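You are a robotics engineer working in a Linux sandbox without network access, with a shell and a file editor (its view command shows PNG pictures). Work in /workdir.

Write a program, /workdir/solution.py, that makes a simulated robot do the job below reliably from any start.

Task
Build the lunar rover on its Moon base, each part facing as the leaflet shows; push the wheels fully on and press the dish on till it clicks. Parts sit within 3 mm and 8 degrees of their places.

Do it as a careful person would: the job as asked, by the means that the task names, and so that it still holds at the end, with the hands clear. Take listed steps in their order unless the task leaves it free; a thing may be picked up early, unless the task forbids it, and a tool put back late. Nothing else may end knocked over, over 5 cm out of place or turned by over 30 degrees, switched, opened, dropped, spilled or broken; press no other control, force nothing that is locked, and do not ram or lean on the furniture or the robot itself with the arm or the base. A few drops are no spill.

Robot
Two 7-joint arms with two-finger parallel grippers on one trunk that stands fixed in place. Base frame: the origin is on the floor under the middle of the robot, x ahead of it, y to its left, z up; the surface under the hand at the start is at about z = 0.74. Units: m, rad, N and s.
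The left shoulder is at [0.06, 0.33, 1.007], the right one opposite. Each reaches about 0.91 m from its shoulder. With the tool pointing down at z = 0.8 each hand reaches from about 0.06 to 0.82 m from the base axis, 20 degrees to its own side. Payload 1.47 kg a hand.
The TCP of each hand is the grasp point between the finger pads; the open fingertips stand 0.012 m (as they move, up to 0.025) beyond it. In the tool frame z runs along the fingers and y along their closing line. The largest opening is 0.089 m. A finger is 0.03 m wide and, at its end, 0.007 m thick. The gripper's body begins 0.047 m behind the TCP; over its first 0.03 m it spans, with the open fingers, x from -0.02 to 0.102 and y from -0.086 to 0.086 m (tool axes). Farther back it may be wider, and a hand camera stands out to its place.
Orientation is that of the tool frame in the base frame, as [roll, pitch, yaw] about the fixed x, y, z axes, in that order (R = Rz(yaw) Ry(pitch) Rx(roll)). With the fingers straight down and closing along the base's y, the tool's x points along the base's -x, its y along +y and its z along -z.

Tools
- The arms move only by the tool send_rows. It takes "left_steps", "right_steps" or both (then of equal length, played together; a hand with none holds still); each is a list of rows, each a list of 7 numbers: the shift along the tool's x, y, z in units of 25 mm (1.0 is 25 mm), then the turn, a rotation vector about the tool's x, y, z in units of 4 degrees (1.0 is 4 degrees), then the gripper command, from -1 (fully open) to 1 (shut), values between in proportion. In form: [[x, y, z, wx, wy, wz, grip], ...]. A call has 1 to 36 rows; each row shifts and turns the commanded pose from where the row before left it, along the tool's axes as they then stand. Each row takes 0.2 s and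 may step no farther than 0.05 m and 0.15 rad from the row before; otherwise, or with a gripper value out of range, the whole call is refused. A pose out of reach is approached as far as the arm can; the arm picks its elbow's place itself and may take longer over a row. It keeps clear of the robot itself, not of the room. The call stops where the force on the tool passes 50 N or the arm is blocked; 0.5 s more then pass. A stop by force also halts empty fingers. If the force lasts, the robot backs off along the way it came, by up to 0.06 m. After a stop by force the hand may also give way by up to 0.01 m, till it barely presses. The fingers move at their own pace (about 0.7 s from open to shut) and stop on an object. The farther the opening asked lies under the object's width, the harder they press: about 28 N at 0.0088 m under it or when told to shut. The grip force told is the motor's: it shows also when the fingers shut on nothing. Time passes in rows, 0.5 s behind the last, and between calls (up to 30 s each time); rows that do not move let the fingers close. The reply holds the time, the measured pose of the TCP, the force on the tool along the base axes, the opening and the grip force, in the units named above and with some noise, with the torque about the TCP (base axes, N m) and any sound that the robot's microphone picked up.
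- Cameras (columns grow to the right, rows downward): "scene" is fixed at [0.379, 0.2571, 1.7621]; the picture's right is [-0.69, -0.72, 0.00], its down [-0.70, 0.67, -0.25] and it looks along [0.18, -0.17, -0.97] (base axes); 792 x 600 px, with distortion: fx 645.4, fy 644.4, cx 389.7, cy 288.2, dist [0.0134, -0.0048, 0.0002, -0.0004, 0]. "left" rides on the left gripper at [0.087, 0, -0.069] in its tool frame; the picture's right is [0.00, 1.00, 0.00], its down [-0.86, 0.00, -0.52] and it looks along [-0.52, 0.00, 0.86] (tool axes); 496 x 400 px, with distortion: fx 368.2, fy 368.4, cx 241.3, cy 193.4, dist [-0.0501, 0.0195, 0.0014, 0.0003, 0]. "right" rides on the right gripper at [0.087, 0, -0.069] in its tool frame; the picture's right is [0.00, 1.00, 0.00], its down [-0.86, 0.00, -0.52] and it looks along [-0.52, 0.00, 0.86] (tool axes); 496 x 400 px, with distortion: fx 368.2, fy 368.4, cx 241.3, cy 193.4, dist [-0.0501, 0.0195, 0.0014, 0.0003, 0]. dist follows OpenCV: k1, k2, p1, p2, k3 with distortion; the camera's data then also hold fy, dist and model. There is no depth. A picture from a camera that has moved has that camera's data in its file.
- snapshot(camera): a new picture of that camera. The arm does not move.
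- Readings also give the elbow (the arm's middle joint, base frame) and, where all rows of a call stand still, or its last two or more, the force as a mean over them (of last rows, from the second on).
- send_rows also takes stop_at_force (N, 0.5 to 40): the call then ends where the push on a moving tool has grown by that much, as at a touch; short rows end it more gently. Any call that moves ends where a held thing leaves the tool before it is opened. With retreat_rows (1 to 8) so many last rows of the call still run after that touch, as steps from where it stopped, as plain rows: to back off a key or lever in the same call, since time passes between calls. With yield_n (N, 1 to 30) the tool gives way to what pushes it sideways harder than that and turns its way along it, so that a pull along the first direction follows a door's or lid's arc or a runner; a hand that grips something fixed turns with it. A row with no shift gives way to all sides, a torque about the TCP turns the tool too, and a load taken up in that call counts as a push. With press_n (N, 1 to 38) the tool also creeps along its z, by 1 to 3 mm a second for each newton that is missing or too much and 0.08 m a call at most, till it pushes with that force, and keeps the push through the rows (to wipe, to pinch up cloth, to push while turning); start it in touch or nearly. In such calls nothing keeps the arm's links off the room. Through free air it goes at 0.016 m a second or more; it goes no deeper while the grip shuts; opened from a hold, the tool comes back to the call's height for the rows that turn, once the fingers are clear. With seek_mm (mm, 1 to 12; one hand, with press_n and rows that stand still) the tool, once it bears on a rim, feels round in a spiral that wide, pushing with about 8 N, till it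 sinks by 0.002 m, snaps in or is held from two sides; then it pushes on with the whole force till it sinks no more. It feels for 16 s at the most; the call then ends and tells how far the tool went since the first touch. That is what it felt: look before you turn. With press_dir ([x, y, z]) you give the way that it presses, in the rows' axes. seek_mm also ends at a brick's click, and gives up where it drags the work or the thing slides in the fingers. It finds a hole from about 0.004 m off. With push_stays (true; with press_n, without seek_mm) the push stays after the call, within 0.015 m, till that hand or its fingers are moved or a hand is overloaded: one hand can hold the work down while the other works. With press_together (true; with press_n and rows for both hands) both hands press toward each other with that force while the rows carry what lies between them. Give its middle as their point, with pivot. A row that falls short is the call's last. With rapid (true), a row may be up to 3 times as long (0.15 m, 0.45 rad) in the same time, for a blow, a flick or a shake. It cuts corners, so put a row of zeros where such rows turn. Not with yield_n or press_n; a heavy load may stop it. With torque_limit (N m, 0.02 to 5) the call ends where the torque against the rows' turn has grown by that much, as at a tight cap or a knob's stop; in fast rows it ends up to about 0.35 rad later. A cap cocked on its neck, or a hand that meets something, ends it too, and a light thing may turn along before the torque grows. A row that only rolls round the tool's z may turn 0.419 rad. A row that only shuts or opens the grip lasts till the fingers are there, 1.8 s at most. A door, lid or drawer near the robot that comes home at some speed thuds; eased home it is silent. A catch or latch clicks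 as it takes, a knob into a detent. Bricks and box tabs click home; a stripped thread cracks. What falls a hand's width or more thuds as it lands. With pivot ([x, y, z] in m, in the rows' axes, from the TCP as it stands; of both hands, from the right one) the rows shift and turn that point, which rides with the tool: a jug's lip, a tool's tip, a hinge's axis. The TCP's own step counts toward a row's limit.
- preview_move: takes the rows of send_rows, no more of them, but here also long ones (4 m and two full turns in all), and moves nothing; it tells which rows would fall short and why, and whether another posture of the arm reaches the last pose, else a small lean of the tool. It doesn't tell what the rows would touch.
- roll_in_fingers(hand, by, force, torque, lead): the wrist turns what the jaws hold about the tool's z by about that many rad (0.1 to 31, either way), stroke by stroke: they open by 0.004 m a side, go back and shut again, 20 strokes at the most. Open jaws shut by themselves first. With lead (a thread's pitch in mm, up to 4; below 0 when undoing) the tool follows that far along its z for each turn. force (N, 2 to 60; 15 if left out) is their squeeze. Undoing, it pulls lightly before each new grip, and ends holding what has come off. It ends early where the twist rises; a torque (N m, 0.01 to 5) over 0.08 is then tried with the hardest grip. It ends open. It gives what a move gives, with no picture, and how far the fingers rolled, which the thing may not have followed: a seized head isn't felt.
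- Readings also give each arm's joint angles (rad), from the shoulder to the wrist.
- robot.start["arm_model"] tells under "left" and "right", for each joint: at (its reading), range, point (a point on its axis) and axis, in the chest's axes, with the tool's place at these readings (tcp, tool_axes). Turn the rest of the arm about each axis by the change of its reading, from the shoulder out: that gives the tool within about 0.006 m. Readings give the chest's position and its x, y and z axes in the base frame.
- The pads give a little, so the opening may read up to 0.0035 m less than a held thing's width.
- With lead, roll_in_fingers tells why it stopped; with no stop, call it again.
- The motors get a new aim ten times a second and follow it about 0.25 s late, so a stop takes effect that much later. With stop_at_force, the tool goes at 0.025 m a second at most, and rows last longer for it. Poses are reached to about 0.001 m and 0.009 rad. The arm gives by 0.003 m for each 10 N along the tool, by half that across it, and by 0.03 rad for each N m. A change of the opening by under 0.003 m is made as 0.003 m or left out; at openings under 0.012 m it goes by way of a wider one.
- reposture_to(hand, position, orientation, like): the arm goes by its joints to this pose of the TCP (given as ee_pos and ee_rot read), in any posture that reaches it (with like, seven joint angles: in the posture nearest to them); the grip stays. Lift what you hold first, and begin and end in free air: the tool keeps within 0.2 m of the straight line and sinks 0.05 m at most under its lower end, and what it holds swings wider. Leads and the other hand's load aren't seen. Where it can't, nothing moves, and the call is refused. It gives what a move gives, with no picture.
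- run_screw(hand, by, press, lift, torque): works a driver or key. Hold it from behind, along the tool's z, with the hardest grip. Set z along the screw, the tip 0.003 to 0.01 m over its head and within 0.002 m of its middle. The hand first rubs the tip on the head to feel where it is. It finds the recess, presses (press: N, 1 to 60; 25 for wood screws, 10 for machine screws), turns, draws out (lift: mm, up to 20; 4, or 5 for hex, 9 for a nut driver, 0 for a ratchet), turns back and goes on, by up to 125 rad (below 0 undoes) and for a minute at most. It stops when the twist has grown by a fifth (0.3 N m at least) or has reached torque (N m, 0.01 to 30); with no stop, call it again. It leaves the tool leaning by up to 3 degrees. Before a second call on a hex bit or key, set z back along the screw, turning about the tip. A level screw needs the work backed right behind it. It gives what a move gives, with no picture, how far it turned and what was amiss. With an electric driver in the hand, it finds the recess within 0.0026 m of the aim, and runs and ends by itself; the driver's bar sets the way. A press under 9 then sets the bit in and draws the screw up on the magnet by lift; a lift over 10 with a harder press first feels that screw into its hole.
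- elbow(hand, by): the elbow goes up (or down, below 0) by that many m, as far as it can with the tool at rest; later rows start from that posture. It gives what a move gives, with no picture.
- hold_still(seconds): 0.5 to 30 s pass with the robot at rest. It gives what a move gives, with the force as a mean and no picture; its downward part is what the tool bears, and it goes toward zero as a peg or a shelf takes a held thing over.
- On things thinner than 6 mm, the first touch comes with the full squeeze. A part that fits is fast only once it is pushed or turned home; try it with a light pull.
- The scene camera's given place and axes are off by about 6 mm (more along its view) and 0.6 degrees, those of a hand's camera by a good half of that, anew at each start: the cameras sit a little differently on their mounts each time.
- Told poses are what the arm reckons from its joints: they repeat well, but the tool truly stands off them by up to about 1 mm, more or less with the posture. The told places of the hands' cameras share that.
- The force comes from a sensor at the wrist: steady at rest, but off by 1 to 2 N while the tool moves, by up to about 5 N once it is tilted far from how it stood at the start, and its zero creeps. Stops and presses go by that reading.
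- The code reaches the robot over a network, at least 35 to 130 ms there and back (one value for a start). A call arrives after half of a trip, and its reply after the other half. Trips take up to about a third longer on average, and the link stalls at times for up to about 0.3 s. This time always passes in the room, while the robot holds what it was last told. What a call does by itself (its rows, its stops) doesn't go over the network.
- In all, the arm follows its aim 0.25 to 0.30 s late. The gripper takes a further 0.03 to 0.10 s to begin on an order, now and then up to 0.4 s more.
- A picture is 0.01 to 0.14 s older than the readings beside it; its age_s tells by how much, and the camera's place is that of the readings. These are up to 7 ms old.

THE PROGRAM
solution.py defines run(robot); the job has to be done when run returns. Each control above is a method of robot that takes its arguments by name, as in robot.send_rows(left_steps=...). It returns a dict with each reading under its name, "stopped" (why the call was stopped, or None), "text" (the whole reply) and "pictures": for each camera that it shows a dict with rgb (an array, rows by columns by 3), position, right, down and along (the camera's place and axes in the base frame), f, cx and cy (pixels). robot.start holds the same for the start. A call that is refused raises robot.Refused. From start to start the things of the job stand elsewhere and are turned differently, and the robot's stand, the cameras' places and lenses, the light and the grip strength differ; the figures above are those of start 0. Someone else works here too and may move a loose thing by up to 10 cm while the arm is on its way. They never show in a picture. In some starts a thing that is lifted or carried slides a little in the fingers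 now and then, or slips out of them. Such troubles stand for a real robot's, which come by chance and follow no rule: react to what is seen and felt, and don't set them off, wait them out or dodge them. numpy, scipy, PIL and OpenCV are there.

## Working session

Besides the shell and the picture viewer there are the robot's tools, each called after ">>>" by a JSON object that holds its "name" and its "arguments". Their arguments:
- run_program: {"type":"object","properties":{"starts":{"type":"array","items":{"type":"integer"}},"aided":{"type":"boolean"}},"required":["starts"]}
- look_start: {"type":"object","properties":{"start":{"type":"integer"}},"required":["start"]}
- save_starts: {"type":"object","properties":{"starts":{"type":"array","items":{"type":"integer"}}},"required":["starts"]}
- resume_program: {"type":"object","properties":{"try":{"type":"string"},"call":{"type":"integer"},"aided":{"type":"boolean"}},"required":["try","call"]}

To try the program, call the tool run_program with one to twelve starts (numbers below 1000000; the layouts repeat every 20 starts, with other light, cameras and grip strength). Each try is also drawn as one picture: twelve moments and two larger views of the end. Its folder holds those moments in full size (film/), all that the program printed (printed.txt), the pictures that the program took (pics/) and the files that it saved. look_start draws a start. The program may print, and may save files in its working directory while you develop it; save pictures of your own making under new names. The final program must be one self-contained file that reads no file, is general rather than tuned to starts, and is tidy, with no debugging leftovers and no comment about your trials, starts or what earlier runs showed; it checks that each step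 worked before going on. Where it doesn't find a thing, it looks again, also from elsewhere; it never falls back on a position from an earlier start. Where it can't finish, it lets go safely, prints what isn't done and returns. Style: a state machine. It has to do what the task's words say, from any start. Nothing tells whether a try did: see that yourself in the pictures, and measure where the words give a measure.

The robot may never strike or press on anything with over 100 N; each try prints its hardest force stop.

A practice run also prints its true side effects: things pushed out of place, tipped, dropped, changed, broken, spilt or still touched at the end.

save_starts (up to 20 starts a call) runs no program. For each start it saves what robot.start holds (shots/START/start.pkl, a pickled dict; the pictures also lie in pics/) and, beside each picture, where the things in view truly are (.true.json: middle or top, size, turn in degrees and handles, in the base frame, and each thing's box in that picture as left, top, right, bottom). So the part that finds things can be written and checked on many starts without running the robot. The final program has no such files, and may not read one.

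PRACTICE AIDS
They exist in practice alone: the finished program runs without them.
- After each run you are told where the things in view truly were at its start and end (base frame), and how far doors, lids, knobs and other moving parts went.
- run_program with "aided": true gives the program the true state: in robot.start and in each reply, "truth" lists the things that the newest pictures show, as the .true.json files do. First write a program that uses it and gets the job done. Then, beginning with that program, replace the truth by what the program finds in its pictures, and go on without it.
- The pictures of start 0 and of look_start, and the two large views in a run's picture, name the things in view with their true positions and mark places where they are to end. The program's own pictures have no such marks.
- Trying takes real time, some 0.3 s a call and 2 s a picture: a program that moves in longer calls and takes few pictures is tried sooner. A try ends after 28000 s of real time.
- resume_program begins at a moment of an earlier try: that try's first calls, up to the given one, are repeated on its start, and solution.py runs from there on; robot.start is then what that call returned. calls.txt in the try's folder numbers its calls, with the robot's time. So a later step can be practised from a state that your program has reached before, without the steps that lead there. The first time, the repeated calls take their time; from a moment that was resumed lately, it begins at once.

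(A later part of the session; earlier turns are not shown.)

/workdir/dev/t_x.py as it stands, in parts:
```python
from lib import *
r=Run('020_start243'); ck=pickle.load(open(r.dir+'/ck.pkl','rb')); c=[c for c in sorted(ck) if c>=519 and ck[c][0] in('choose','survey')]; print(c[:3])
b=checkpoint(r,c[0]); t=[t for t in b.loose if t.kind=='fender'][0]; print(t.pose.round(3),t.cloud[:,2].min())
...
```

```bash
cd /workdir/dev; sed -n 291,560p p8_build.py; cat tail.py; cat lib.py; cat ed.py
```

```text
            for view in own:
                view.eye = arm.eye
            views += own
        overview = Overview(views)
        model = Thing("base", np.eye(4), self.rover(SHAPES)[0])
        found = overview.search([model], [(TABLE, np.ones_like(overview.table))], 1, [], [])
        if not found:
            return self.setback("the base isn't found", self.survey)
        self.move_rover(found[0].pose)
        wanted = Counter(place.kind for place in self.places if not place.part)
        self.loose = overview.loose_parts(wanted, [self.base] + self.built, self.doubts)
        self.spots = overview.spots()
        if self.extent is None:
            self.extent = np.concatenate([thing.cloud for thing in self.things()])
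        return self.choose

    def choose(self):
        """Takes the leaflet's next step and plans which arm brings which part."""
        self.place = next((place for place in self.places if not place.done), self.places[-1])
        self.moves += 1
        if self.moves > MAX_MOVES or self.setbacks > MAX_SETBACKS:
            return self.finish
        if self.place.done:
            return self.press if not self.clicked else self.finish if self.inspected else self.inspect
        alike = [place for place in self.places if place.kind == self.place.kind and not place.done]
        things = [thing for thing in self.loose if thing.kind == self.place.kind]
        askew = [place for place in alike if place.part]
        if askew:
            alike, things = askew[:1], [askew[0].part]
        if not things:
            return self.setback("not found", self.survey)
        sources = self.sources(things)
        plans = [(best_move(sources, self.targets(place)), place) for place in alike]
        self.move, self.place = max(plans, key=lambda plan: plan[0].cost if plan[0] else -1)
        self.target, self.misses, self.inspected = self.place, 0, False
        if not self.move:
            blocker = self.blocker(self.place)
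            if blocker:
                self.place, sources = blocker, self.sources([blocker.part])
            self.move, self.target = self.plan_relay(self.place, sources)
        if not self.move:
            self.doubts += things
            return self.setback("no way to bring it", self.inspect if askew else self.survey)
        return self.approach

    def approach(self):
        """Goes over the part and looks whether it lies as thought."""
        arm, thing = self.move.arm, self.move.thing
        tool = self.move.start @ self.move.grip.pose
        arm.set_grip(OPEN)
        if not (self.make_way(arm) and self.travel(arm, tool, -tool[:3, 2])):
            return self.setback("the hand didn't get there", self.survey)
        view, grip = arm.look(), self.move.grip
        if self.by_rover(thing):
            self.measure_rover(view, [thing])
        pose, score = closer_look(thing, view, self.things(thing))
        if score < SURE[thing.kind] * credit(thing, self.doubts):
            return self.give_up(thing, "not where it was")
        shift, turn = gap_between(thing.pose, pose)
        self.move.start, thing.pose = pose @ inverse(thing.pose) @ self.move.start, pose
        room = self.room(thing).around(thing.cloud)
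        clear = room.clearance(self.move.start @ grip.pose, grip.width, grip.opening(SPREAD))
        return self.grasp if shift < 0.008 and turn < 10 * DEG and clear > MM / 2 else self.choose

    def grasp(self):
        """Comes down round the part, grips it, and sees how it sits in the fingers."""
        arm, thing, grip = self.move.arm, self.move.thing, self.move.grip
        tool = self.move.start @ grip.pose
        above = shifted(tool, -tool[:3, 2] * (arm.aim[2, 3] - tool[2, 3]) / -tool[2, 2])
        arm.set_grip(grip.opening(SPREAD))
        arm.glide(above, above, above)
        if not arm.glide(tool, pace=0.005, stop_at_force=4):
            arm.glide(above)
            return self.give_up(thing, "the fingers met something")
        arm.settle(tool)
        arm.spread(0)
        view = arm.look()
        thing.pose = shifted(self.move.start, view.tool[:3, 1] * (view.tool[:3, 1] @ (view.tool - tool)[:3, 3]))
        pose, support = locate_in(frame(thing.middle), thing, view, (3, 3, 0.1, 0.1, 0.1, 3), reach=8)
        if support < SEEN or not -3.5 * MM < view.opening - grip.width < 2 * MM:
            arm.spread(grip.opening(SPREAD))
            arm.glide(above)
            return self.give_up(thing, "the grip failed")
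        thing.pose, self.held = pose, inverse(view.tool) @ pose
        if thing in self.loose:
            self.loose.remove(thing)
            return self.carry
        self.forget(self.place)
        short, aside, turn = self.error(self.place, pose)
        on_its_way = self.target is self.place and short < self.place.depth and aside < 3 * MM and turn < 20 * DEG
        return self.insert if on_its_way else self.carry

    def carry(self):
        """Takes the part to above where it goes; for the chassis, which hides its socket, the other hand watches."""
        arm, watcher = self.move.arm, self.other(self.move.arm)
        self.make_way(arm)
        if not self.travel(arm, self.tool_for(self.target.depth + GATE)):
            return self.setback("the way was cut short", self.put_aside)
        if self.target.host == "base":
            tool = lookout(watcher, self.base.middle, 0.40, 45, self.room(), arm.balls(arm.aim))
            if tool is None or not self.travel(watcher, tool):
                return self.setback("the other hand can't watch", self.put_aside)
        return self.align

    def align(self):
        """Looks and corrects until the part stands right before where it goes."""
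        arm = self.move.arm
        for _ in range(5):
            view = arm.look()
            if not self.measure_held(view):
                return self.setback("not seen in the fingers", self.put_aside)
            if not self.measure_host(view):
                return self.setback("its place isn't where it was", self.put_aside)
            shift, turn = gap_between(inverse(self.held), self.move.grip.pose)
            if shift > 5 * MM or turn > 5 * DEG:
                return self.setback("slid in the fingers", self.carry if self.replan([self.target]) else self.put_aside)
            gate = self.tool_for(self.target.depth + GATE)
            near = gap_between(gate, arm.tool)[0] < 2 * MM
            if not near:
                arm.glide(shifted(gate, EZ * max(0.0, arm.aim[2, 3] - gate[2, 3])))
            if not arm.glide(gate, pace=0.004, stop_at_force=3):
                return self.setback("met something on the way down", self.carry)
            if near or not self.target.host:
                break
        arm.settle(gate)
        return self.insert if self.target.host else self.set_down

    def insert(self):
        """Slides the part home, giving way to the side where it catches; a wheel is pushed up to its collar."""
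        arm, way, depth, zero = self.move.arm, self.way(self.target), self.target.depth, self.move.arm.force
        seated, beyond = (2.5, 3.5 * MM) if self.target.kind == "wheel" else (1.2, -0.6 * MM)
        sight = (arm.aim @ MOUNT)[:3, 2]
        dither = unit(sight - sight @ way * way) * (0, 1.5, -1.5)[self.misses % 3] * MM
        home = shifted(self.tool_for(0), dither)
        arm.glide(shifted(arm.aim, dither), shifted(home, -way * 0.5 * MM), pace=0.001, stop_at_force=2.5)
        nearest, stalls = np.inf, 0
        while stalls < 7 and arm.opening > EMPTY:
            short, force = way @ (home - arm.tool)[:3, 3], arm.force - zero
            resistance = -way @ force
            if short < -beyond or (short < min(0.3 * depth, 2.5 * MM + stalls * MM) and resistance > seated):
                return self.release
            nearest, stalls = (short, 0) if short < nearest - 0.7 * MM else (nearest, stalls + 1)
            ahead = 0 if resistance > 3.5 else 2 if resistance < 1 and 4 * MM < short < depth - 4 * MM else 0.8
            aside = force + resistance * way
            arm.send([shifted(arm.aim, (way * ahead + aside * 0.5 / max(1.0, np.linalg.norm(aside))) * MM)])
        arm.glide(shifted(arm.aim, -way * (depth + GATE - way @ (home - arm.tool)[:3, 3])), pace=0.003)
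        self.misses += 1
        return self.setback("didn't go on", self.align if self.misses < 4 else self.put_aside)

    def release(self):
        """Lets go, backs off and looks whether the part sits in its place."""
        thing, place = self.move.thing, self.place
        view = self.let_go()
        if place.host != "base":
            self.measure_rover(view, [thing])
        fit = locate(thing.shape, self.seat(place), view, (2, 2, 2, 3, 3, 3), self.things(), reach=20)
        place.part = thing
        self.judge(place, *fit)
        if not place.done:
            return self.setback("doesn't seem to sit right", self.inspect)
        self.setbacks = 0
        return self.choose

    def put_aside(self):
        """Takes a part that can't go on as it is held back to where it lay, or to a bare spot."""
        arm, kind = self.move.arm, self.move.thing.kind
        self.misses += 1
        if arm.opening < EMPTY:
            self.held = None
            return self.inspect if self.built else self.survey
        self.make_way(arm)
        choices = [self.asides(kind, rest) for rest in rests(kind)]
        former = Thing("spot", self.move.start, SHAPES[kind])
        if former.cloud[:, 2].min() < FLOORS[1] + 2 * MM and credit(former, self.doubts) == 1:
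            choices.insert(0, [Place(kind, None, self.move.start, -EZ, 0.015)])
        if any(self.replan(targets) for targets in choices):
            self.travel(arm, self.tool_for(self.target.depth + GATE))
        else:
            self.travel(arm, shifted(arm.aim, (self.move.start - arm.aim @ self.held)[:3, 3]))
        return self.set_down

    def set_down(self):
        """Lowers the part until it touches, lets go and looks how it lies."""
        arm, thing = self.move.arm, self.move.thing
        drop = apply(arm.tool @ self.held, thing.shape.cloud)[:, 2].min() - TABLE
        if not arm.touch(shifted(arm.aim, -EZ * drop), 9 * MM) and self.setbacks <= MAX_SETBACKS:
            here = arm.tool @ self.held
            self.doubts.append(Thing("spot", here, thing.shape))
            return self.setback("no table felt under it", self.put_aside)
        view = self.let_go()
        if self.misses:
            return self.survey
        thing.pose = shifted(thing.pose, EZ * (TABLE - thing.cloud[:, 2].min()))
        thing.pose, score = closer_look(thing, view, self.things())
        self.loose.append(thing)
        return self.choose if score > SURE[thing.kind] else self.survey

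    def press(self):
        """One hand keeps the rover's rear down while the other presses the dish until it clicks."""
        chassis = self.built[0]
        points = [apply(chassis.pose, REAR_BOX), apply(self.built[-1].pose, DISH_KNOB)]
        _, tools, arms = min(((*best_pair(arms, points, self.room()), arms) for arms in (self.arms, self.arms[::-1])),
                             key=lambda option: option[0])
        if tools is None or not self.make_way(arms[0]):
            return self.setback("can't be reached with both hands", self.finish)
        ready = True
        for arm, tool in zip(arms, inverse(chassis.pose) @ tools):
            arm.set_grip(0)
            ready = (ready and self.travel(arm, chassis.pose @ tool) and self.measure_rover(arm.look())
                     and arm.touch(chassis.pose @ tool))
        self.clicked, self.inspected = ready and press_down(*arms), False
        for arm in arms[::-1]:
            self.travel(arm, arm.parking)
        return self.inspect if self.clicked else self.setback("didn't click", self.inspect if ready else self.survey)

    def inspect(self):
        """Looks at the rover from two sides and judges every part on it afresh."""
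        views = []
        for arm in self.arms:
            tool = lookout(arm, self.base.middle + EZ * 0.04, 0.3, 42, self.room(), roll=70 * DEG)
            view = self.look_from(arm, arm.home if tool is None else tool)
            if self.places[0].done:
                pose = self.find_rover(view, (4, 4, 1, 1, 1, 3))
            else:
                pose, support = locate(self.base.shape, self.base.pose, view, STANDING, self.built)
                pose = pose if support > SEEN else None
            if pose is not None:
                view.tool = self.base.pose @ inverse(pose) @ view.tool
                views.append(view)
        if not views:
            if not self.places[0].done:
                self.forget(self.places[0])
            return self.setback("the rover isn't where it was", self.survey)
        for place in self.places:
            if place.part and not (place.done and place.host == "base"):
                pose, support, shown = seen_in_place(Thing(place.kind, self.seat(place)), views, self.things(place.part))
                if shown > 0.2:
                    self.judge(place, pose, support)
                    if support <= SEEN:
                        self.forget(place)
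        self.inspected = True
        missing = Counter(place.kind for place in self.places if not place.part)
        return self.survey if missing - Counter(thing.kind for thing in self.loose) else self.choose

    def finish(self):
        """Tells what is left undone and takes the hands clear."""
        undone = [place.kind for place in self.places if not place.done] + ["the dish's click"] * (not self.clicked)
        print("Not done: " + ", ".join(undone) if undone else "The rover is built.")
        if self.held is not None:
            self.set_down()
        self.make_way(self.arms[0])
        for arm in self.arms:
            self.travel(arm, arm.home)


def run(robot):
    Builder(robot).run()
# ---- dev: logging and checkpoints
import pickle,time,os,sys
np.set_printoptions(suppress=True,linewidth=220)
LOG={'views':[],'fits':[],'states':[]}; CK={}; _F=None
def log(*a):
    global _F
    _F=_F or open('dev.txt','w'); print(*a,file=_F,flush=True)
def tw(T): t=twist_of(T); return '%s %s'%((t[:3]*1e3).round(1),(t[3:]/DEG).round(1))
class Spy:
    def __init__(s,r): s.r=r; s.start=r.start; s.Refused=r.Refused; s.n=0; s.pic=0; s.last=r.start
    def __getattr__(s,k):
        f=getattr(s.r,k)
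        def g(**a):
            s.n+=1
            try: r=f(**a)
            except s.Refused as e: log('   #%d REFUSED'%s.n,k,str(e)[:200]); raise
            s.last=r
            if k=='snapshot': s.pic+=1
            if k=='hold_still' and r.get('heard'): log('   heard',r['heard'])
            if k=='reposture_to':
                h=a['hand']; j=np.array(r[h+'_joint angles']); extra={x:y for x,y in r.items() if not x.startswith(('left','right','chest')) and x not in('text','clock','pictures','truth') and not x.startswith('stop')}
                if VERBOSE or r['stopped'] or extra or abs(j[2])>.5: log('   #%d t%.1f'%(s.n,r['clock']),'repost',h[0],r[h+'_ee_pos'],'err',((np.array(r[h+'_ee_pos'])-a['position'])*1e3).round(1),j.round(2),'like',np.round(a['like'],2),r['stopped'] or '',extra or '')
            if k=='send_rows':
                h='left' if 'left_steps' in a else 'right'; o={x:y for x,y in a.items() if 'steps' not in x}
                extra={x:y for x,y in r.items() if not x.startswith(('left','right','chest')) and x not in('text','clock','pictures','truth') and not x.startswith('stop')}
                if r['stopped'] or extra or VERBOSE or 'press_n' in o or sys._getframe(3).f_code.co_name in('insert','touch'): log('   #%d t%.0f'%(s.n,r['clock']),h[0],len(a[h+'_steps']),{x:y for x,y in o.items() if x!='press_dir'} or '',r[h+'_ee_pos'],'F',r[h+'_wrist_force'],'o',r[h+'_opening'],(r['stopped'] or '').replace('the force on the tool changed by as much as was asked','force').split(';')[0][:120],extra or '')
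            return r
        return g
VERBOSE=False
_look=Arm.look
def look(s):
    v=_look(s); v.truth=s.robot.last.get('truth') or []; v.id=len(LOG['views'])
    if isinstance(v.truth,dict): v.truth=v.truth.get('things',[])
    LOG['views'].append(dict(cam=s.name,pic=s.robot.pic,tool=v.tool,opening=v.opening,eye=s.eye,truth=v.truth,focal=v.focal,centre=v.centre,dist=v.dist,clock=s.reply['clock'],joints=s.read('joint angles')))
    return v
Arm.look=look
_locate=locate
def locate(shape,pose,view,slack,others=(),**k):
    p,q=_locate(shape,pose,view,slack,others,**k)
    who=sys._getframe(1).f_code.co_name
    if who=='locate_in': who=sys._getframe(2).f_code.co_name
    if who not in QUIET:
        log('   v%d %s sup %.2f moved'%(view.id,who,q),tw(inverse(pose)@p))
        LOG['fits'].append(dict(view=view.id,who=who,shape={k:v for k,v in shape.__dict__.items() if k not in('cloud','specks')},pose=p,prior=pose,support=q,others=[(t.kind,t.pose) for t in others]))
    return p,q
QUIET=('likeness','seen_in_place','<listcomp>')
_send=Arm.send
def send(s,poses,**o):
    ok=_send(s,poses,**o)
    if not ok and not s.reply['stopped'] and not o: log('   SHORT',s.name,tw(inverse(poses[-1])@s.tool),s.read('joint angles'),s.reply['text'][-300:])
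    return ok
Arm.send=send
def dump(b):
    rs=[(a,a.robot,a.reply) for a in b.arms]
    for a,_,r in rs: a.robot=None; a.reply={k:v for k,v in r.items() if k!='pictures'}
    def enc(o,memo):
        if id(o) in memo: return ('ref',id(o))
        if type(o).__name__ in('Builder','Arm','Thing','Place','Move','Grip'):
            memo[id(o)]=1; return ('obj',id(o),type(o).__name__,{k:enc(v,memo) for k,v in o.__dict__.items()})
        if isinstance(o,Spy): return ('robot',)
        if isinstance(o,(tuple,)) and any(type(v).__name__ in('Arm','Thing','Place') for v in o): return ('list',[enc(v,memo) for v in o])
        if isinstance(o,Shape):
            for k,v in SHAPES.items():
                if v is o: return ('shape',k)
            return ('noshape',)
        if isinstance(o,list): return ('list',[enc(v,memo) for v in o])
        if isinstance(o,dict): return ('dict',{k:enc(v,memo) for k,v in o.items()})
        return ('val',o)
    d=pickle.dumps(enc(b,{}))
    for a,r,p in rs: a.robot=r; a.reply=p
    return d
def load(d,robot):
    memo={}
    def dec(e):
        if e[0]=='ref': return memo[e[1]]
        if e[0]=='shape': return SHAPES[e[1]]
        if e[0]=='robot': return robot
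        if e[0]=='noshape': return None
        if e[0]=='obj':
            o=memo[e[1]]=object.__new__(globals()[e[2]]); o.__dict__.update({k:dec(v) for k,v in e[3].items()}); return o
        if e[0]=='list': return [dec(v) for v in e[1]]
        if e[0]=='dict': return {k:dec(v) for k,v in e[1].items()}
        return e[1]
    old=dec(pickle.loads(d)); b=Builder(robot); b.__dict__.update(old.__dict__)
    for a in b.arms: a.robot=robot
    return b
RESUME=None; STOP=None; HOOK=None
def run(robot):
    spy=Spy(robot); t0=time.time()
    if RESUME:
        name,d=pickle.load(open('/workdir/runs/%s/ck.pkl'%RESUME[0],'rb'))[RESUME[1]]
        b=load(d,spy); state=getattr(b,name); spy.n=RESUME[1]
    else: b=Builder(spy); state=b.survey
    try:
        if HOOK: state=HOOK(b,state)
        while state:
            n=state.__name__
            try: CK[spy.n]=(n,dump(b))
            except Exception as e: log('dump failed',e)
            if STOP and STOP(b,n): break
            m=b.move; extra=''
            if n=='approach': extra='%s %s cost %.1f w%.0f lean %.0f/%.0f roll %.0f/%.0f'%(m.arm.name,(m.thing.pose[:3,3]*1e3).round(),m.cost,m.grip.width*1e3,*[np.linalg.norm(lean_of(p@m.grip.pose))/DEG for p in(m.start,m.end)],*[m.arm.posture(p@m.grip.pose)[1]/DEG for p in(m.start,m.end)])
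            if n=='release': extra='off '+tw(inverse(b.tool_for(0)@b.held)@m.arm.tool@b.held)
            log('#%d t%.0f r%.0f'%(spy.n,spy.last.get('clock',0) or 0,time.time()-t0),n.upper(),b.place.kind if b.place else '',extra)
            try: state=state()
            except robot.Refused as refusal:
                again=b.survey if b.held is None else b.put_aside
                state=None if state==b.finish else b.setback(f"refused: {refusal}",again)
            if n=='survey': log('   base',tw(b.base.pose),' '.join('%s(%.0f,%.0f,%.0f)%s'%(t.kind[:4],*t.middle*1e3,'' if upright(t) else '!') for t in b.loose))
    finally:
        pickle.dump(LOG,open('log.pkl','wb')); pickle.dump(CK,open('ck.pkl','wb'))
        print('real %.0f s, calls %d, pics %d'%(time.time()-t0,spy.n,spy.pic))

_sb=Builder.setback
def setback(b,reason,state):
    log('!! SETBACK',reason); return _sb(b,reason,state)
Builder.setback=setback
_judge=Builder.judge
def judge(b,place,pose,support):
    e=b.error(place,pose); _judge(b,place,pose,support); log('   judge',place.kind,'short %.1f aside %.1f turn %.1f sup %.2f'%(e[0]*1e3,e[1]*1e3,e[2]/DEG,support),place.done)
Builder.judge=judge

_cl=closer_look
def closer_look(thing,view,others):
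    p,q=_cl(thing,view,others); log('   v%d closer %s score %.2f moved'%(view.id,thing.kind,q),tw(inverse(thing.pose)@p))
    LOG['fits'].append(dict(view=view.id,who='closer',shape={k:v for k,v in thing.shape.__dict__.items() if k not in('cloud','specks')},pose=p,prior=thing.pose,support=q,others=[(t.kind,t.pose) for t in others]))
    return p,q
_sip=seen_in_place
def seen_in_place(thing,views,others):
    p,q,sh=_sip(thing,views,others); log('   v%s inplace %s sup %.2f shown %.2f moved'%([v.id for v in views],thing.kind,q,sh),tw(inverse(thing.pose)@p))
    for v in views: LOG['fits'].append(dict(view=v.id,who='inplace',shape={k:v for k,v in thing.shape.__dict__.items() if k not in('cloud','specks')},pose=p,prior=thing.pose,support=q,others=[(t.kind,t.pose) for t in others]))
    return p,q,sh
_push=push
def push(arms,shifts,rows=1):
    c=_push(arms,shifts,rows); log('   push',[(a.force-a.zero).round(1).tolist() for a in arms],[round(a.tool[2,3]*1e3,1) for a in arms],arms[0].reply.get('heard') or '',arms[0].reply['stopped'] or ''); return c
import pickle,json,glob,sys,os,time
_here=os.path.dirname(os.path.abspath(__file__))
for _f in sorted(glob.glob(_here+'/p[0-9]_*.py')): exec(compile(open(_f).read(),_f,'exec'))
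np.set_printoptions(suppress=True,linewidth=200)
def start(s): return pickle.load(open(f'/workdir/shots/{s}/start.pkl','rb'))
def from_truth(o):
    k=[k for k in ('base','chassis','wheel','fender','seat','console','camera','mast','dish') if k in o['name']]
    if not k: return None
    k=k[0]; c=o['centre']; z=o['foot_top_z'][0]
    if k=='wheel': return Thing(k,planar(c[0],c[1],z+.0267,o['yaw']*DEG))
    off={'chassis':(0,7.5,0),'fender':(-12.8,0,0),'camera':(0,3.6,0)}.get(k,(0,0,0))
    return Thing(k,planar(c[0],c[1],z,o.get('yaw',0)*DEG)@frame(np.array(off)*MM))
def truth(s):
    seen={}
    for f in glob.glob(f'/workdir/shots/{s}/pics/*.true.json'):
        for o in json.load(open(f))['things']: seen[(o['name'],tuple(o['centre']))]=o
    out=[t for t in map(from_truth,seen.values()) if t]
    f=[t for t in out if t.kind=='fender']; fy=np.median([yaw_of(t.pose) for t in f])
    for t in out:
        if t.kind=='wheel': t.pose=planar(*t.pose[:3,3],fy)
    return out
def draw(view,things,scale=2,crop=None,gamma=1):
    im=cv2.resize((255*(np.clip(view.rgb,0,255)/255)**gamma).astype(np.uint8),None,fx=scale,fy=scale,interpolation=cv2.INTER_CUBIC)
    inv=inverse(view.pose)
    for t in things:
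        tr=Trace(t.shape,inv@t.pose,view,view.blockers([q for q in things if q is not t]),6/scale)
        for u in (tr.pixels+.5)*scale-.5: cv2.circle(im,(int(u[0]*16),int(u[1]*16)),12,(255,0,255),-1,cv2.LINE_AA,4)
    return np.ascontiguousarray(im[::-1,::-1])
def mont(ims,cols,name='/workdir/pics/m.png'):
    h=max(i.shape[0] for i in ims); w=max(i.shape[1] for i in ims)
    ims=[np.pad(i,((0,h-i.shape[0]),(0,w-i.shape[1]),(0,0))) for i in ims]; ims+=[np.zeros_like(ims[0])]*(-len(ims)%cols)
    cv2.imwrite(name,np.vstack([np.hstack(ims[i:i+cols]) for i in range(0,len(ims),cols)])[...,::-1])
class Run:
    def __init__(s,name):
        s.dir=sorted(glob.glob(f'/workdir/runs/{name}*'))[0]; s.log=pickle.load(open(s.dir+'/log.pkl','rb'))
        s.pics=[f for f in sorted(glob.glob(s.dir+'/pics/*.png'),key=lambda f:int(os.path.basename(f).split('_')[0])) if not os.path.basename(f).startswith('000')]
        s.pics=s.pics[len(s.pics)-max(v['pic'] for v in s.log['views']):]
    def view(s,i):
        d=s.log['views'][i]; C=d['tool']@MOUNT
        p=dict(rgb=cv2.imread(s.pics[d['pic']-1])[...,::-1],f=d['focal'][0],fy=d['focal'][1],cx=d['centre'][0],cy=d['centre'][1],dist=d['dist'],right=C[:3,0],down=C[:3,1],along=C[:3,2])
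        eye=d['eye'] if not np.allclose(d['eye'],np.eye(4)) else [v['eye'] for v in s.log['views'] if v['cam']==d['cam']][-1]
        v=View(p,d['tool'][:3,3],d['opening'],eye); v.truth=d['truth']; v.id=i; v.cam=d['cam']; return v
    def fits(s,i):
        out=[]
        for f in s.log['fits']:
            if f['view']==i:
                sh=Shape(); sh.__dict__.update(f['shape']); out.append(type('F',(),dict(f,shape=sh,others=[Thing(*o) for o in f['others']]))())
        return out
def survey(name):
    r=Run(name); n=8 if int(name[:3])>=15 else 4; V=[r.view(i) for i in range(n)]
    for vs in (V[:n//2],V[n//2:]):
        eye=calibrate(vs)
        if eye is None: print('NO CALIBRATION',name); continue
        for v in vs: v.eye=eye
    T=[]
    for v in V:
        for o in v.truth:
            t=from_truth(o)
            if t and not any(q.kind==t.kind and np.linalg.norm(q.middle-t.middle)<.012 for q in T): T.append(t)
    if not T: T=truth(int(r.dir.split('start')[1])%20)
    fy=np.median([yaw_of(t.pose) for t in T if t.kind=='fender'])
    for t in T:
        if t.kind=='wheel': t.pose=planar(*t.pose[:3,3],fy)
    return V,T
def checkpoint(run,call=None,name=None,k=0):
    ck=pickle.load(open(run.dir+'/ck.pkl','rb'))
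    if call is None: call=[c for c,(n,_) in ck.items() if n==name][k]
    memo={}
    def dec(e):
        if e[0]=='ref': return memo[e[1]]
        if e[0]=='shape': return SHAPES[e[1]]
        if e[0] in('robot','noshape'): return None
        if e[0]=='obj':
            o=memo[e[1]]=object.__new__(globals()[e[2]]); o.__dict__.update({k:dec(v) for k,v in e[3].items()}); return o
        if e[0]=='list': return [dec(v) for v in e[1]]
        if e[0]=='dict': return {k:dec(v) for k,v in e[1].items()}
        return e[1]
    return dec(pickle.loads(ck[call][1]))
def tw(T): t=twist_of(T); return '%s %s'%((t[:3]*1e3).round(1),(t[3:]/DEG).round(1))
def sub(f,a,b):
    s=open(f).read(); assert s.count(a)>=1,(f,a); open(f,'w').write(s.replace(a,b))
def between(f,a,b,new):
    s=open(f).read(); i=s.index(a); j=s.index(b,i) if b else len(s); open(f,'w').write(s[:i]+new+s[j:])
```

```bash
cd /workdir/runs; ls; ls 020_start245 | head; cat /workdir/dev/show.py; grep -n "judge\|SETBACK" 020_start2*/dev.txt | cut -c1-150 | awk -F: '{print $1,$3,$4}' | sed 's/020_start//; s/.dev.txt//' | grep -v "True" | head -70
```

```text
002_start19
003_start12
004_start12
005_start12
006_start12
007_start2
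008_start2
009_start2
010_start2
011_start12
012_start12
013_start12
014_start12
014_start22
014_start26
014_start30
014_start33
014_start35
015_start100
015_start101
015_start102
015_start103
015_start104
015_start105
015_start106
015_start107
015_start108
015_start109
016_start202
016_start205
016_start213
016_start219
017_start202
017_start205
017_start213
017_start219
018_start219
019_start220
019_start221
019_start223
019_start225
019_start227
019_start229
019_start230
019_start232
020_start240
020_start243
020_start245
020_start247
020_start249
020_start250
020_start251
calls.txt
ck.pkl
dev.txt
film
film.png
log.pkl
pics
printed.txt
solution.py
from lib import *
r=Run(sys.argv[1]); ids=eval(sys.argv[2]); cols=int(sys.argv[3]); sc=float(sys.argv[4]); ims=[]
for i in ids:
    v=r.view(i); im=draw(v,r.fits(i) if len(sys.argv)<6 else [],sc,gamma=.8)
    cv2.putText(im,'v%d '%i+' '.join('%.2f'%f.support for f in r.fits(i)),(5,im.shape[0]-8),0,.6,(255,255,0),2); ims.append(im)
mont(ims,cols)
240 !! SETBACK not where it was 
243 !! SETBACK not where it was 
243 !! SETBACK the way was cut short 
243 !! SETBACK no way to bring it 
243 !! SETBACK no way to bring it 
243 !! SETBACK not found 
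243 !! SETBACK not where it was 
243 !! SETBACK not found 
243 !! SETBACK no way to bring it 
243 !! SETBACK not found 
243 !! SETBACK not found 
243 !! SETBACK not found 
243 !! SETBACK not found 
243 !! SETBACK not found 
245    judge camera short -4.9 aside 0.8 turn 2.7 sup 0.60 False 
245 !! SETBACK doesn't seem to sit right 
245    judge wheel short 1.9 aside 2.2 turn 2.6 sup 0.57 False 
245 !! SETBACK slid in the fingers 
245 !! SETBACK didn't go on 
245    judge mast short 0.2 aside 9.1 turn 1.2 sup 0.20 False 
245 !! SETBACK doesn't seem to sit right 
245    judge wheel short 2.3 aside 1.1 turn 1.1 sup 0.70 False 
245    judge wheel short 2.0 aside 2.1 turn 3.1 sup 0.57 False 
245    judge mast short -0.3 aside 1.4 turn 3.8 sup 0.22 False 
245 !! SETBACK met something on the way down 
245 !! SETBACK met something on the way down 
245 !! SETBACK met something on the way down 
245 !! SETBACK not where it was 
245 !! SETBACK the rover isn't where it was 
245 !! SETBACK the base isn't found 
245 !! SETBACK the base isn't found 
245 !! SETBACK the base isn't found 
250 !! SETBACK met something on the way down 
250 !! SETBACK didn't go on 
250 !! SETBACK met something on the way down 
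251 !! SETBACK not where it was 
```

View /workdir/start0/pics/000_scene.png

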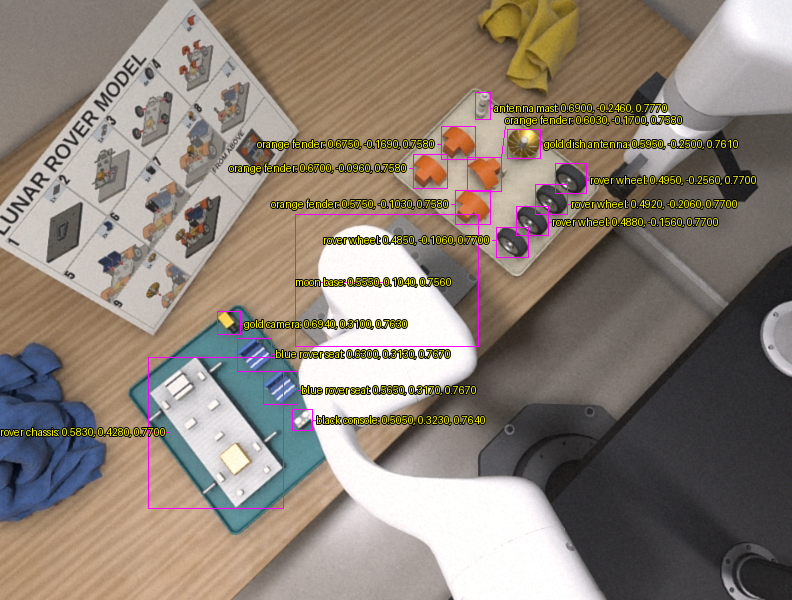

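```bash
cd /workdir/runs; n=$(grep -n "judge camera short -4.9" 020_start245/dev.txt | cut -d: -f1); sed -n "$((n-22)),\$p" 020_start245/dev.txt | cut -c1-150 | grep -v inplace | head -190
```

```text
#659 t962 r1165 ALIGN camera 
   v84 measure_held sup 0.73 moved [ 0.4 -0.  -1.1] [-0.3  3.2 -0.2]
   v84 measure_held sup 0.73 moved [ 0.4 -0.  -1.1] [-0.3  3.2 -0.2]
   v84 find_rover sup 0.64 moved [-0.6  0.2 -0. ] [ 0.  -0.  -0.1]
   v85 measure_held sup 0.71 moved [ 0.2 -0.  -0.3] [-0.5 -0.4 -0.3]
   v85 measure_held sup 0.71 moved [ 0.2 -0.  -0.3] [-0.5 -0.4 -0.3]
   v85 find_rover sup 0.57 moved [-0.4  0.3 -0.1] [ 0.1 -0.1  0. ]
#668 t974 r1180 INSERT camera 
   #669 t977 l 16 {'stop_at_force': 2.5} [0.7759, 0.1279, 0.8458] F [0.6, -0.2, -0.3] o 0.0159 stopped in row 8 (left hand): force 
   #670 t978 l 1  [0.7757, 0.1277, 0.8445] F [0.4, -0.3, 0.1] o 0.0159  
   #671 t978 l 1  [0.7757, 0.1278, 0.8445] F [0.6, -0.5, -0.1] o 0.0159  
   #672 t979 l 1  [0.7761, 0.1279, 0.8434] F [0.3, -0.4, 0.0] o 0.0159  
   #673 t980 l 1  [0.7774, 0.128, 0.8421] F [-0.5, -0.4, -0.2] o 0.0159  
   #674 t981 l 1  [0.7762, 0.1285, 0.8401] F [0.3, -0.3, 0.0] o 0.0159  
   #675 t982 l 1  [0.7762, 0.1286, 0.8403] F [0.5, -0.4, -0.2] o 0.0159  
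   #676 t983 l 1  [0.7774, 0.129, 0.8392] F [-0.7, -0.6, 0.2] o 0.0159  
   #677 t984 l 1  [0.7774, 0.129, 0.8381] F [0.0, -0.5, -0.1] o 0.0159  
   #678 t984 l 1  [0.7775, 0.1288, 0.8371] F [0.0, -0.8, 0.5] o 0.0159  
   #679 t986 l 1  [0.7776, 0.129, 0.8367] F [0.5, 0.1, 1.7] o 0.0159  
#679 t986 r1222 RELEASE camera off [ 1.7 -1.8  0.2] [ 0.1  0.4 -0. ]
   v86 find_rover sup 0.65 moved [ 0.3 -0.8 -0.1] [ 0.1 -0.1  0.2]
   v86 release sup 0.60 moved [-1.1  0.1 -5. ] [-1.9  1.7  0.7]
   judge camera short -4.9 aside 0.8 turn 2.7 sup 0.60 False
!! SETBACK doesn't seem to sit right
#684 t0 r1230 INSPECT camera 
   v87 find_rover sup 0.72 moved [-0.2  0.9 -0.1] [0.2 0.5 0. ]
   v88 find_rover sup 0.62 moved [1.2 0.9 0.6] [ 0.1  0.2 -0.2]
   judge wheel short 0.2 aside 0.6 turn 0.6 sup 0.75 True
   judge wheel short 0.5 aside 0.5 turn 0.9 sup 0.75 True
   judge wheel short 0.8 aside 0.2 turn 1.3 sup 0.56 True
   judge wheel short 1.9 aside 2.2 turn 2.6 sup 0.57 False
   judge fender short 0.1 aside 0.7 turn 3.2 sup 0.69 True
   judge fender short 0.6 aside 0.3 turn 2.9 sup 0.70 True
   judge fender short 0.1 aside 0.2 turn 4.6 sup 0.61 True
   judge fender short 0.3 aside 0.7 turn 4.1 sup 0.68 True
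   judge seat short 1.0 aside 0.9 turn 0.2 sup 0.69 True
   judge seat short 1.0 aside 0.4 turn 0.5 sup 0.71 True
   judge console short 0.4 aside 0.5 turn 0.6 sup 0.78 True
   judge camera short 0.3 aside 0.4 turn 0.3 sup 0.76 True
#705 t0 r1252 CHOOSE camera 
#705 t0 r1365 APPROACH fender left [610. 170. 790.] cost 9.7 w40 lean 5/23 roll 181/119
   v89 find_rover sup 0.68 moved [-0.1 -0.2  0.1] [-0.  0. -0.]
   v89 closer fender score 0.81 moved [-0.2 -0.1  0. ] [-0.   0.  -0.1]
#719 t0 r1395 GRASP fender 
   v90 grasp sup 0.69 moved [0.1 0.1 0. ] [-0.  -0.  -0.5]
#724 t0 r1404 CARRY fender 
#728 t1080 r1412 ALIGN fender 
   v91 measure_held sup 0.83 moved [ 0.4  0.  -0.6] [-0.4  0.  -0.3]
   v91 measure_held sup 0.83 moved [ 0.4  0.  -0.6] [-0.4  0.  -0.2]
#733 t1090 r1424 SET_DOWN fender 
   #736 t1094 l 1  [0.5246, 0.0005, 0.7805] F [0.2, -0.2, 0.0] o 0.0405  
   #737 t1094 l 1  [0.5246, 0.0005, 0.7807] F [0.2, -0.4, 0.2] o 0.0405  
   #738 t1095 l 1  [0.5245, 0.0006, 0.7797] F [0.0, -0.2, 0.2] o 0.0405  
   #739 t1096 l 1  [0.5246, 0.0006, 0.7792] F [-0.1, 0.2, 1.4] o 0.0405  
   v92 closer fender score 0.79 moved [-0.1 -0.9 -0.1] [-0.2 -0.   0.5]
#744 t0 r1435 CHOOSE fender 
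#744 t0 r1437 APPROACH wheel left [615. 193. 783.] cost 4.4 w53 lean 2/0 roll 89/92
   v93 find_rover sup 0.69 moved [0.1 1.3 0.3] [0.3 0.2 0.1]
   v93 closer wheel score 0.71 moved [-0.2  0.2  0.1] [-0.1 -0.   1.3]
#750 t0 r1447 GRASP wheel 
   v94 grasp sup 0.35 moved [-0.2  0.7  0.3] [ 0.2 -0.   0.7]
#757 t0 r1459 INSERT wheel 
   #759 t1125 l 1  [0.6155, 0.2018, 0.799] F [-0.1, 2.7, 1.2] o 0.0531  
   #760 t1126 l 1  [0.6155, 0.2017, 0.7991] F [0.4, 3.4, 1.0] o 0.0531  
#760 t1126 r1473 RELEASE wheel off [-0.7  0.3  0.2] [-0.2 -0.1  0.1]
   v95 find_rover sup 0.67 moved [-0.  -0.7  0.3] [0.2 0.2 0.3]
   v95 release sup 0.83 moved [ 0.5  0.2 -0.4] [-2.   0.4  0.4]
   judge wheel short 0.5 aside 0.5 turn 0.6 sup 0.83 True
#765 t0 r1480 CHOOSE wheel 
#765 t0 r1480 APPROACH fender left [495.  -0. 743.] cost 9.1 w40 lean 23/0 roll 120/184
   v96 closer fender score 0.79 moved [-0.1 -0.  -0.1] [-0. -0.  0.]
#771 t0 r1485 GRASP fender 
   v97 grasp sup 0.75 moved [-0.2  0.3 -0.1] [-0.  -0.1  0.2]
#776 t0 r1493 CARRY fender 
#780 t1154 r1499 ALIGN fender 
   v98 measure_held sup 0.80 moved [ 0.1 -0.1 -0. ] [ 0.3 -0.2  0.1]
   v98 measure_held sup 0.80 moved [ 0.1 -0.1 -0. ] [ 0.3 -0.2  0.1]
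   v98 find_rover sup 0.73 moved [ 0.2 -0.4  0.1] [-0.   0.  -0.2]
   v99 measure_held sup 0.70 moved [0.1 0.  0. ] [ 0.4 -0.1  0. ]
   v99 measure_held sup 0.70 moved [0.1 0.  0. ] [ 0.4 -0.1 -0. ]
   v99 find_rover sup 0.65 moved [0.2 0.4 0.3] [ 0.1  0.  -0. ]
#789 t1166 r1516 INSERT fender 
   #790 t1171 l 16 {'stop_at_force': 2.5} [0.612, 0.1822, 0.836] F [0.0, -0.5, 0.6] o 0.0405 stopped in row 16 (left hand): force 
   #791 t1172 l 1  [0.6121, 0.1822, 0.836] F [-0.3, 0.1, 2.3] o 0.0405  
#791 t1172 r1530 RELEASE fender off [-0.6 -0.5  0.9] [ 0.1  0.1 -0.2]
   v100 find_rover sup 0.73 moved [-0.1 -0.2  0.2] [0. 0. 0.]
   v100 release sup 0.78 moved [-0.6 -0.3  0.2] [-0.3 -0.8 -0.1]
   judge fender short 0.5 aside 0.9 turn 3.7 sup 0.78 True
#796 t0 r1537 CHOOSE fender 
#796 t0 r1537 APPROACH mast right [ 747. -245.  744.] cost 17.4 w16 lean 30/30 roll 243/175
   v101 closer mast score 0.55 moved [-1.4 -1.   0. ] [ 0.   0.  -5.7]
#809 t0 r1549 GRASP mast 
   v102 grasp sup 0.55 moved [0.2 0.1 0. ] [ 0.  -0.1 -0.2]
#816 t0 r1555 CARRY mast 
#821 t1210 r1561 ALIGN mast 
   v103 measure_held sup 0.59 moved [-0.3  0.1  0.2] [ 0.  -0.3  0.1]
   v103 measure_held sup 0.68 moved [-0.9  0.1 -0.6] [-0.  -8.8  0. ]
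   v103 find_rover sup 0.63 moved [1.6 1.3 0.3] [ 0.2 -0.   0. ]
!! SETBACK slid in the fingers
#823 t0 r1564 CARRY mast 
#826 t1216 r1569 ALIGN mast 
   v104 measure_held sup 0.68 moved [-0.3 -0.   0.1] [ 0.2 -1.1  0.1]
   v104 measure_held sup 0.67 moved [-0.3  0.   0.3] [-0.1  0.   0. ]
   v104 find_rover sup 0.61 moved [ 0.  -0.1  0.3] [ 0.3 -0.1  0.1]
   v105 measure_held sup 0.63 moved [-0.   0.   0.1] [-0.1 -0.  -0. ]
   v105 measure_held sup 0.63 moved [-0.   0.   0.1] [ 0. -0.  0.]
   v105 find_rover sup 0.56 moved [-0.4 -0.7  0.3] [-0.2  0.1  0.1]
#833 t1227 r1581 INSERT mast 
   #834 t1229 r 16 {'stop_at_force': 2.5} [0.7554, 0.0756, 0.8646] F [0.3, -0.1, 2.7] o 0.0156 stopped in row 8 (right hand): force 
   #835 t1230 r 1  [0.7554, 0.0755, 0.8643] F [0.6, 0.0, 3.0] o 0.0156  
   #836 t1231 r 1  [0.7556, 0.0753, 0.8635] F [1.1, 0.1, 3.1] o 0.0156  
   #837 t1232 r 1  [0.756, 0.0749, 0.8622] F [1.5, -0.4, 3.3] o 0.0156  
   #838 t1233 r 1  [0.7563, 0.075, 0.8613] F [1.4, -0.1, 3.4] o 0.0156  
   #839 t1233 r 1  [0.7565, 0.0749, 0.8607] F [0.9, -0.1, 3.5] o 0.0156  
   #840 t1234 r 1  [0.7566, 0.0749, 0.8606] F [0.9, -0.5, 4.1] o 0.0156  
   #841 t1235 r 1  [0.7566, 0.0749, 0.8603] F [0.4, -0.4, 4.8] o 0.0156  
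   #842 t1236 r 1  [0.757, 0.0749, 0.8602] F [-0.8, -0.6, 5.2] o 0.0156  
   #843 t1237 r 1  [0.7566, 0.0749, 0.86] F [1.4, 1.3, 4.4] o 0.0156  
   #844 t1238 r 1  [0.7568, 0.075, 0.86] F [-0.2, -0.3, 5.6] o 0.0156  
   #845 t1239 r 1  [0.7568, 0.075, 0.8599] F [0.3, -0.3, 5.9] o 0.0156  
   #846 t1240 r 1  [0.7569, 0.075, 0.8599] F [0.3, -0.3, 5.7] o 0.0156  
   #847 t1240 r 1  [0.7567, 0.0748, 0.8598] F [0.9, 0.6, 5.6] o 0.0156  
   #848 t1241 r 1  [0.7569, 0.075, 0.8598] F [-0.4, -0.6, 5.9] o 0.0156  
   #849 t1242 r 1  [0.7568, 0.0748, 0.8597] F [0.9, 0.4, 5.3] o 0.0156  
!! SETBACK didn't go on
#850 t1244 r1654 ALIGN mast 
   v106 measure_held sup 0.62 moved [-0.3 -0.   0.2] [ 0.3 -0.4  0.2]
   v106 measure_held sup 0.62 moved [-0.3 -0.   0.2] [ 0.3 -0.4  0.2]
   v106 find_rover sup 0.53 moved [ 0.6 -0.6 -0. ] [ 0.3 -0.  -0.6]
   v107 measure_held sup 0.63 moved [-0.7  0.   0.6] [ 0.3 -0.4  0.2]
   v107 measure_held sup 0.61 moved [-0.5 -0.   0.4] [ 0.3 -0.4  0.3]
   v107 find_rover sup 0.58 moved [-0.8  0.7  0.2] [-0.1  0.   0.8]
#859 t1253 r1689 INSERT mast 
#860 t1257 r1698 RELEASE mast off [2.6 0.  1.5] [ 0.2 -0.1  0.4]
   v108 find_rover sup 0.60 moved [-0.   0.1  0.2] [-0.1  0.1 -1.1]
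   v108 release sup 0.20 moved [-9.3  0.3  0.2] [1.2 0.3 0.5]
   judge mast short 0.2 aside 9.1 turn 1.2 sup 0.20 False
!! SETBACK doesn't seem to sit right
#865 t0 r1704 INSPECT mast 
   v109 find_rover sup 0.72 moved [-0.9  0.5 -0.4] [0.2 0.6 0. ]
   v110 find_rover sup 0.65 moved [0.2 0.3 0.5] [ 0.   0.2 -0.1]
   judge wheel short 2.3 aside 1.1 turn 1.1 sup 0.70 False
   judge wheel short 0.6 aside 0.8 turn 0.9 sup 0.77 True
   judge wheel short 0.6 aside 0.4 turn 1.1 sup 0.55 True
   judge wheel short 2.0 aside 2.1 turn 3.1 sup 0.57 False
   judge fender short -0.1 aside 0.5 turn 3.9 sup 0.72 True
   judge fender short 0.2 aside 0.1 turn 3.1 sup 0.73 True
   judge fender short 0.2 aside 0.5 turn 4.8 sup 0.62 True
   judge fender short 0.4 aside 0.9 turn 4.0 sup 0.67 True
   judge seat short 0.9 aside 0.6 turn 0.3 sup 0.71 True
   judge seat short 0.9 aside 0.3 turn 0.3 sup 0.72 True
   judge console short 0.2 aside 0.1 turn 0.5 sup 0.79 True
   judge camera short 0.3 aside 0.4 turn 0.6 sup 0.73 True
   judge mast short -0.3 aside 1.4 turn 3.8 sup 0.22 False
#895 t0 r1733 SURVEY mast 
   base [669.1 126.3 740. ] [ 0.   0.  78.5] dish(663,-263,760) mast(762,102,798)!
#953 t0 r1784 CHOOSE mast 
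#953 t0 r1884 APPROACH fender left [729.  80. 790.] cost 13.5 w40 lean 11/25 roll 192/302
   v119 find_rover sup 0.69 moved [-1.4 -0.4  0. ] [ 0.2  0.3 -0.1]
   v119 closer fender score 0.79 moved [-0.6  0.2  0. ] [-0.  -0.   0.1]
#964 t0 r1908 CHOOSE fender 
#964 t0 r2002 APPROACH fender left [729.  79. 790.] cost 15.2 w40 lean 11/25 roll 192/302
   v120 find_rover sup 0.68 moved [ 0.2 -0.5  0.2] [ 0.   0.2 -0.2]
   v120 closer fender score 0.79 moved [-0.2 -0.2  0.1] [-0.   0.   0.1]
#969 t0 r2021 GRASP fender 
   v121 grasp sup 0.72 moved [0.3 0.2 0. ] [ 0.   0.  -0.2]
#976 t0 r2032 CARRY fender 
#980 t1464 r2059 ALIGN fender 
   v122 measure_held sup 0.79 moved [ 0.2 -0.1 -0.1] [-0.3 -0.3 -0.1]
   v122 measure_held sup 0.79 moved [ 0.2 -0.1 -0.1] [-0.3 -0.3 -0.1]
   #984 t1472 l 26 {'stop_at_force': 3} [0.5063, 0.0033, 0.8189] F [0.1, -0.7, -1.0] o 0.0405 stopped in row 22 (left hand): force 
!! SETBACK met something on the way down
#984 t1472 r2082 CARRY fender 
#987 t1475 r2090 ALIGN fender 
   v123 measure_held sup 0.82 moved [ 0.2 -0.1 -0.2] [-0.3 -0.4 -0.2]
   v123 measure_held sup 0.82 moved [ 0.2 -0.1 -0.2] [-0.3 -0.4 -0.2]
   #991 t1482 l 22 {'stop_at_force': 3} [0.5055, 0.0032, 0.8192] F [-0.1, -0.2, 0.6] o 0.0405 stopped in row 17 (left hand): force 
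!! SETBACK met something on the way down
#991 t1482 r2111 CARRY fender 
#994 t1485 r2119 ALIGN fender 
   v124 measure_held sup 0.81 moved [ 0.2 -0.1 -0.2] [-0.3 -0.2 -0.2]
   v124 measure_held sup 0.81 moved [ 0.2 -0.1 -0.2] [-0.3 -0.2 -0.2]
   #998 t1492 l 22 {'stop_at_force': 3} [0.5049, 0.0043, 0.8187] F [-0.1, -0.5, 0.2] o 0.0405 stopped in row 17 (left hand): force 
!! SETBACK met something on the way down
#998 t1492 r2141 CARRY fender 
   #999 t1494 l 3  [0.5056, 0.0034, 0.878] F [-0.1, -0.5, 0.3] o 0.0405  {'heard': 'crash, thud, thud, thud, thud'}
   #1000 t1494.6 repost l [0.5052, 0.0036, 0.878] err [0.1 0.8 0.4] [0.6  0.75 0.   1.19 0.07 1.63 2.12] like [0.6  0.75 0.   1.19 0.   1.63 2.13]  {'
#1001 t1495 r2147 ALIGN fender 
   v125 measure_held sup 0.82 moved [ 0.1 -0.  -0.2] [-0.1  0.  -0.3]
   v125 measure_held sup 0.82 moved [ 0.1 -0.  -0.2] [-0.2  0.1 -0.3]
```

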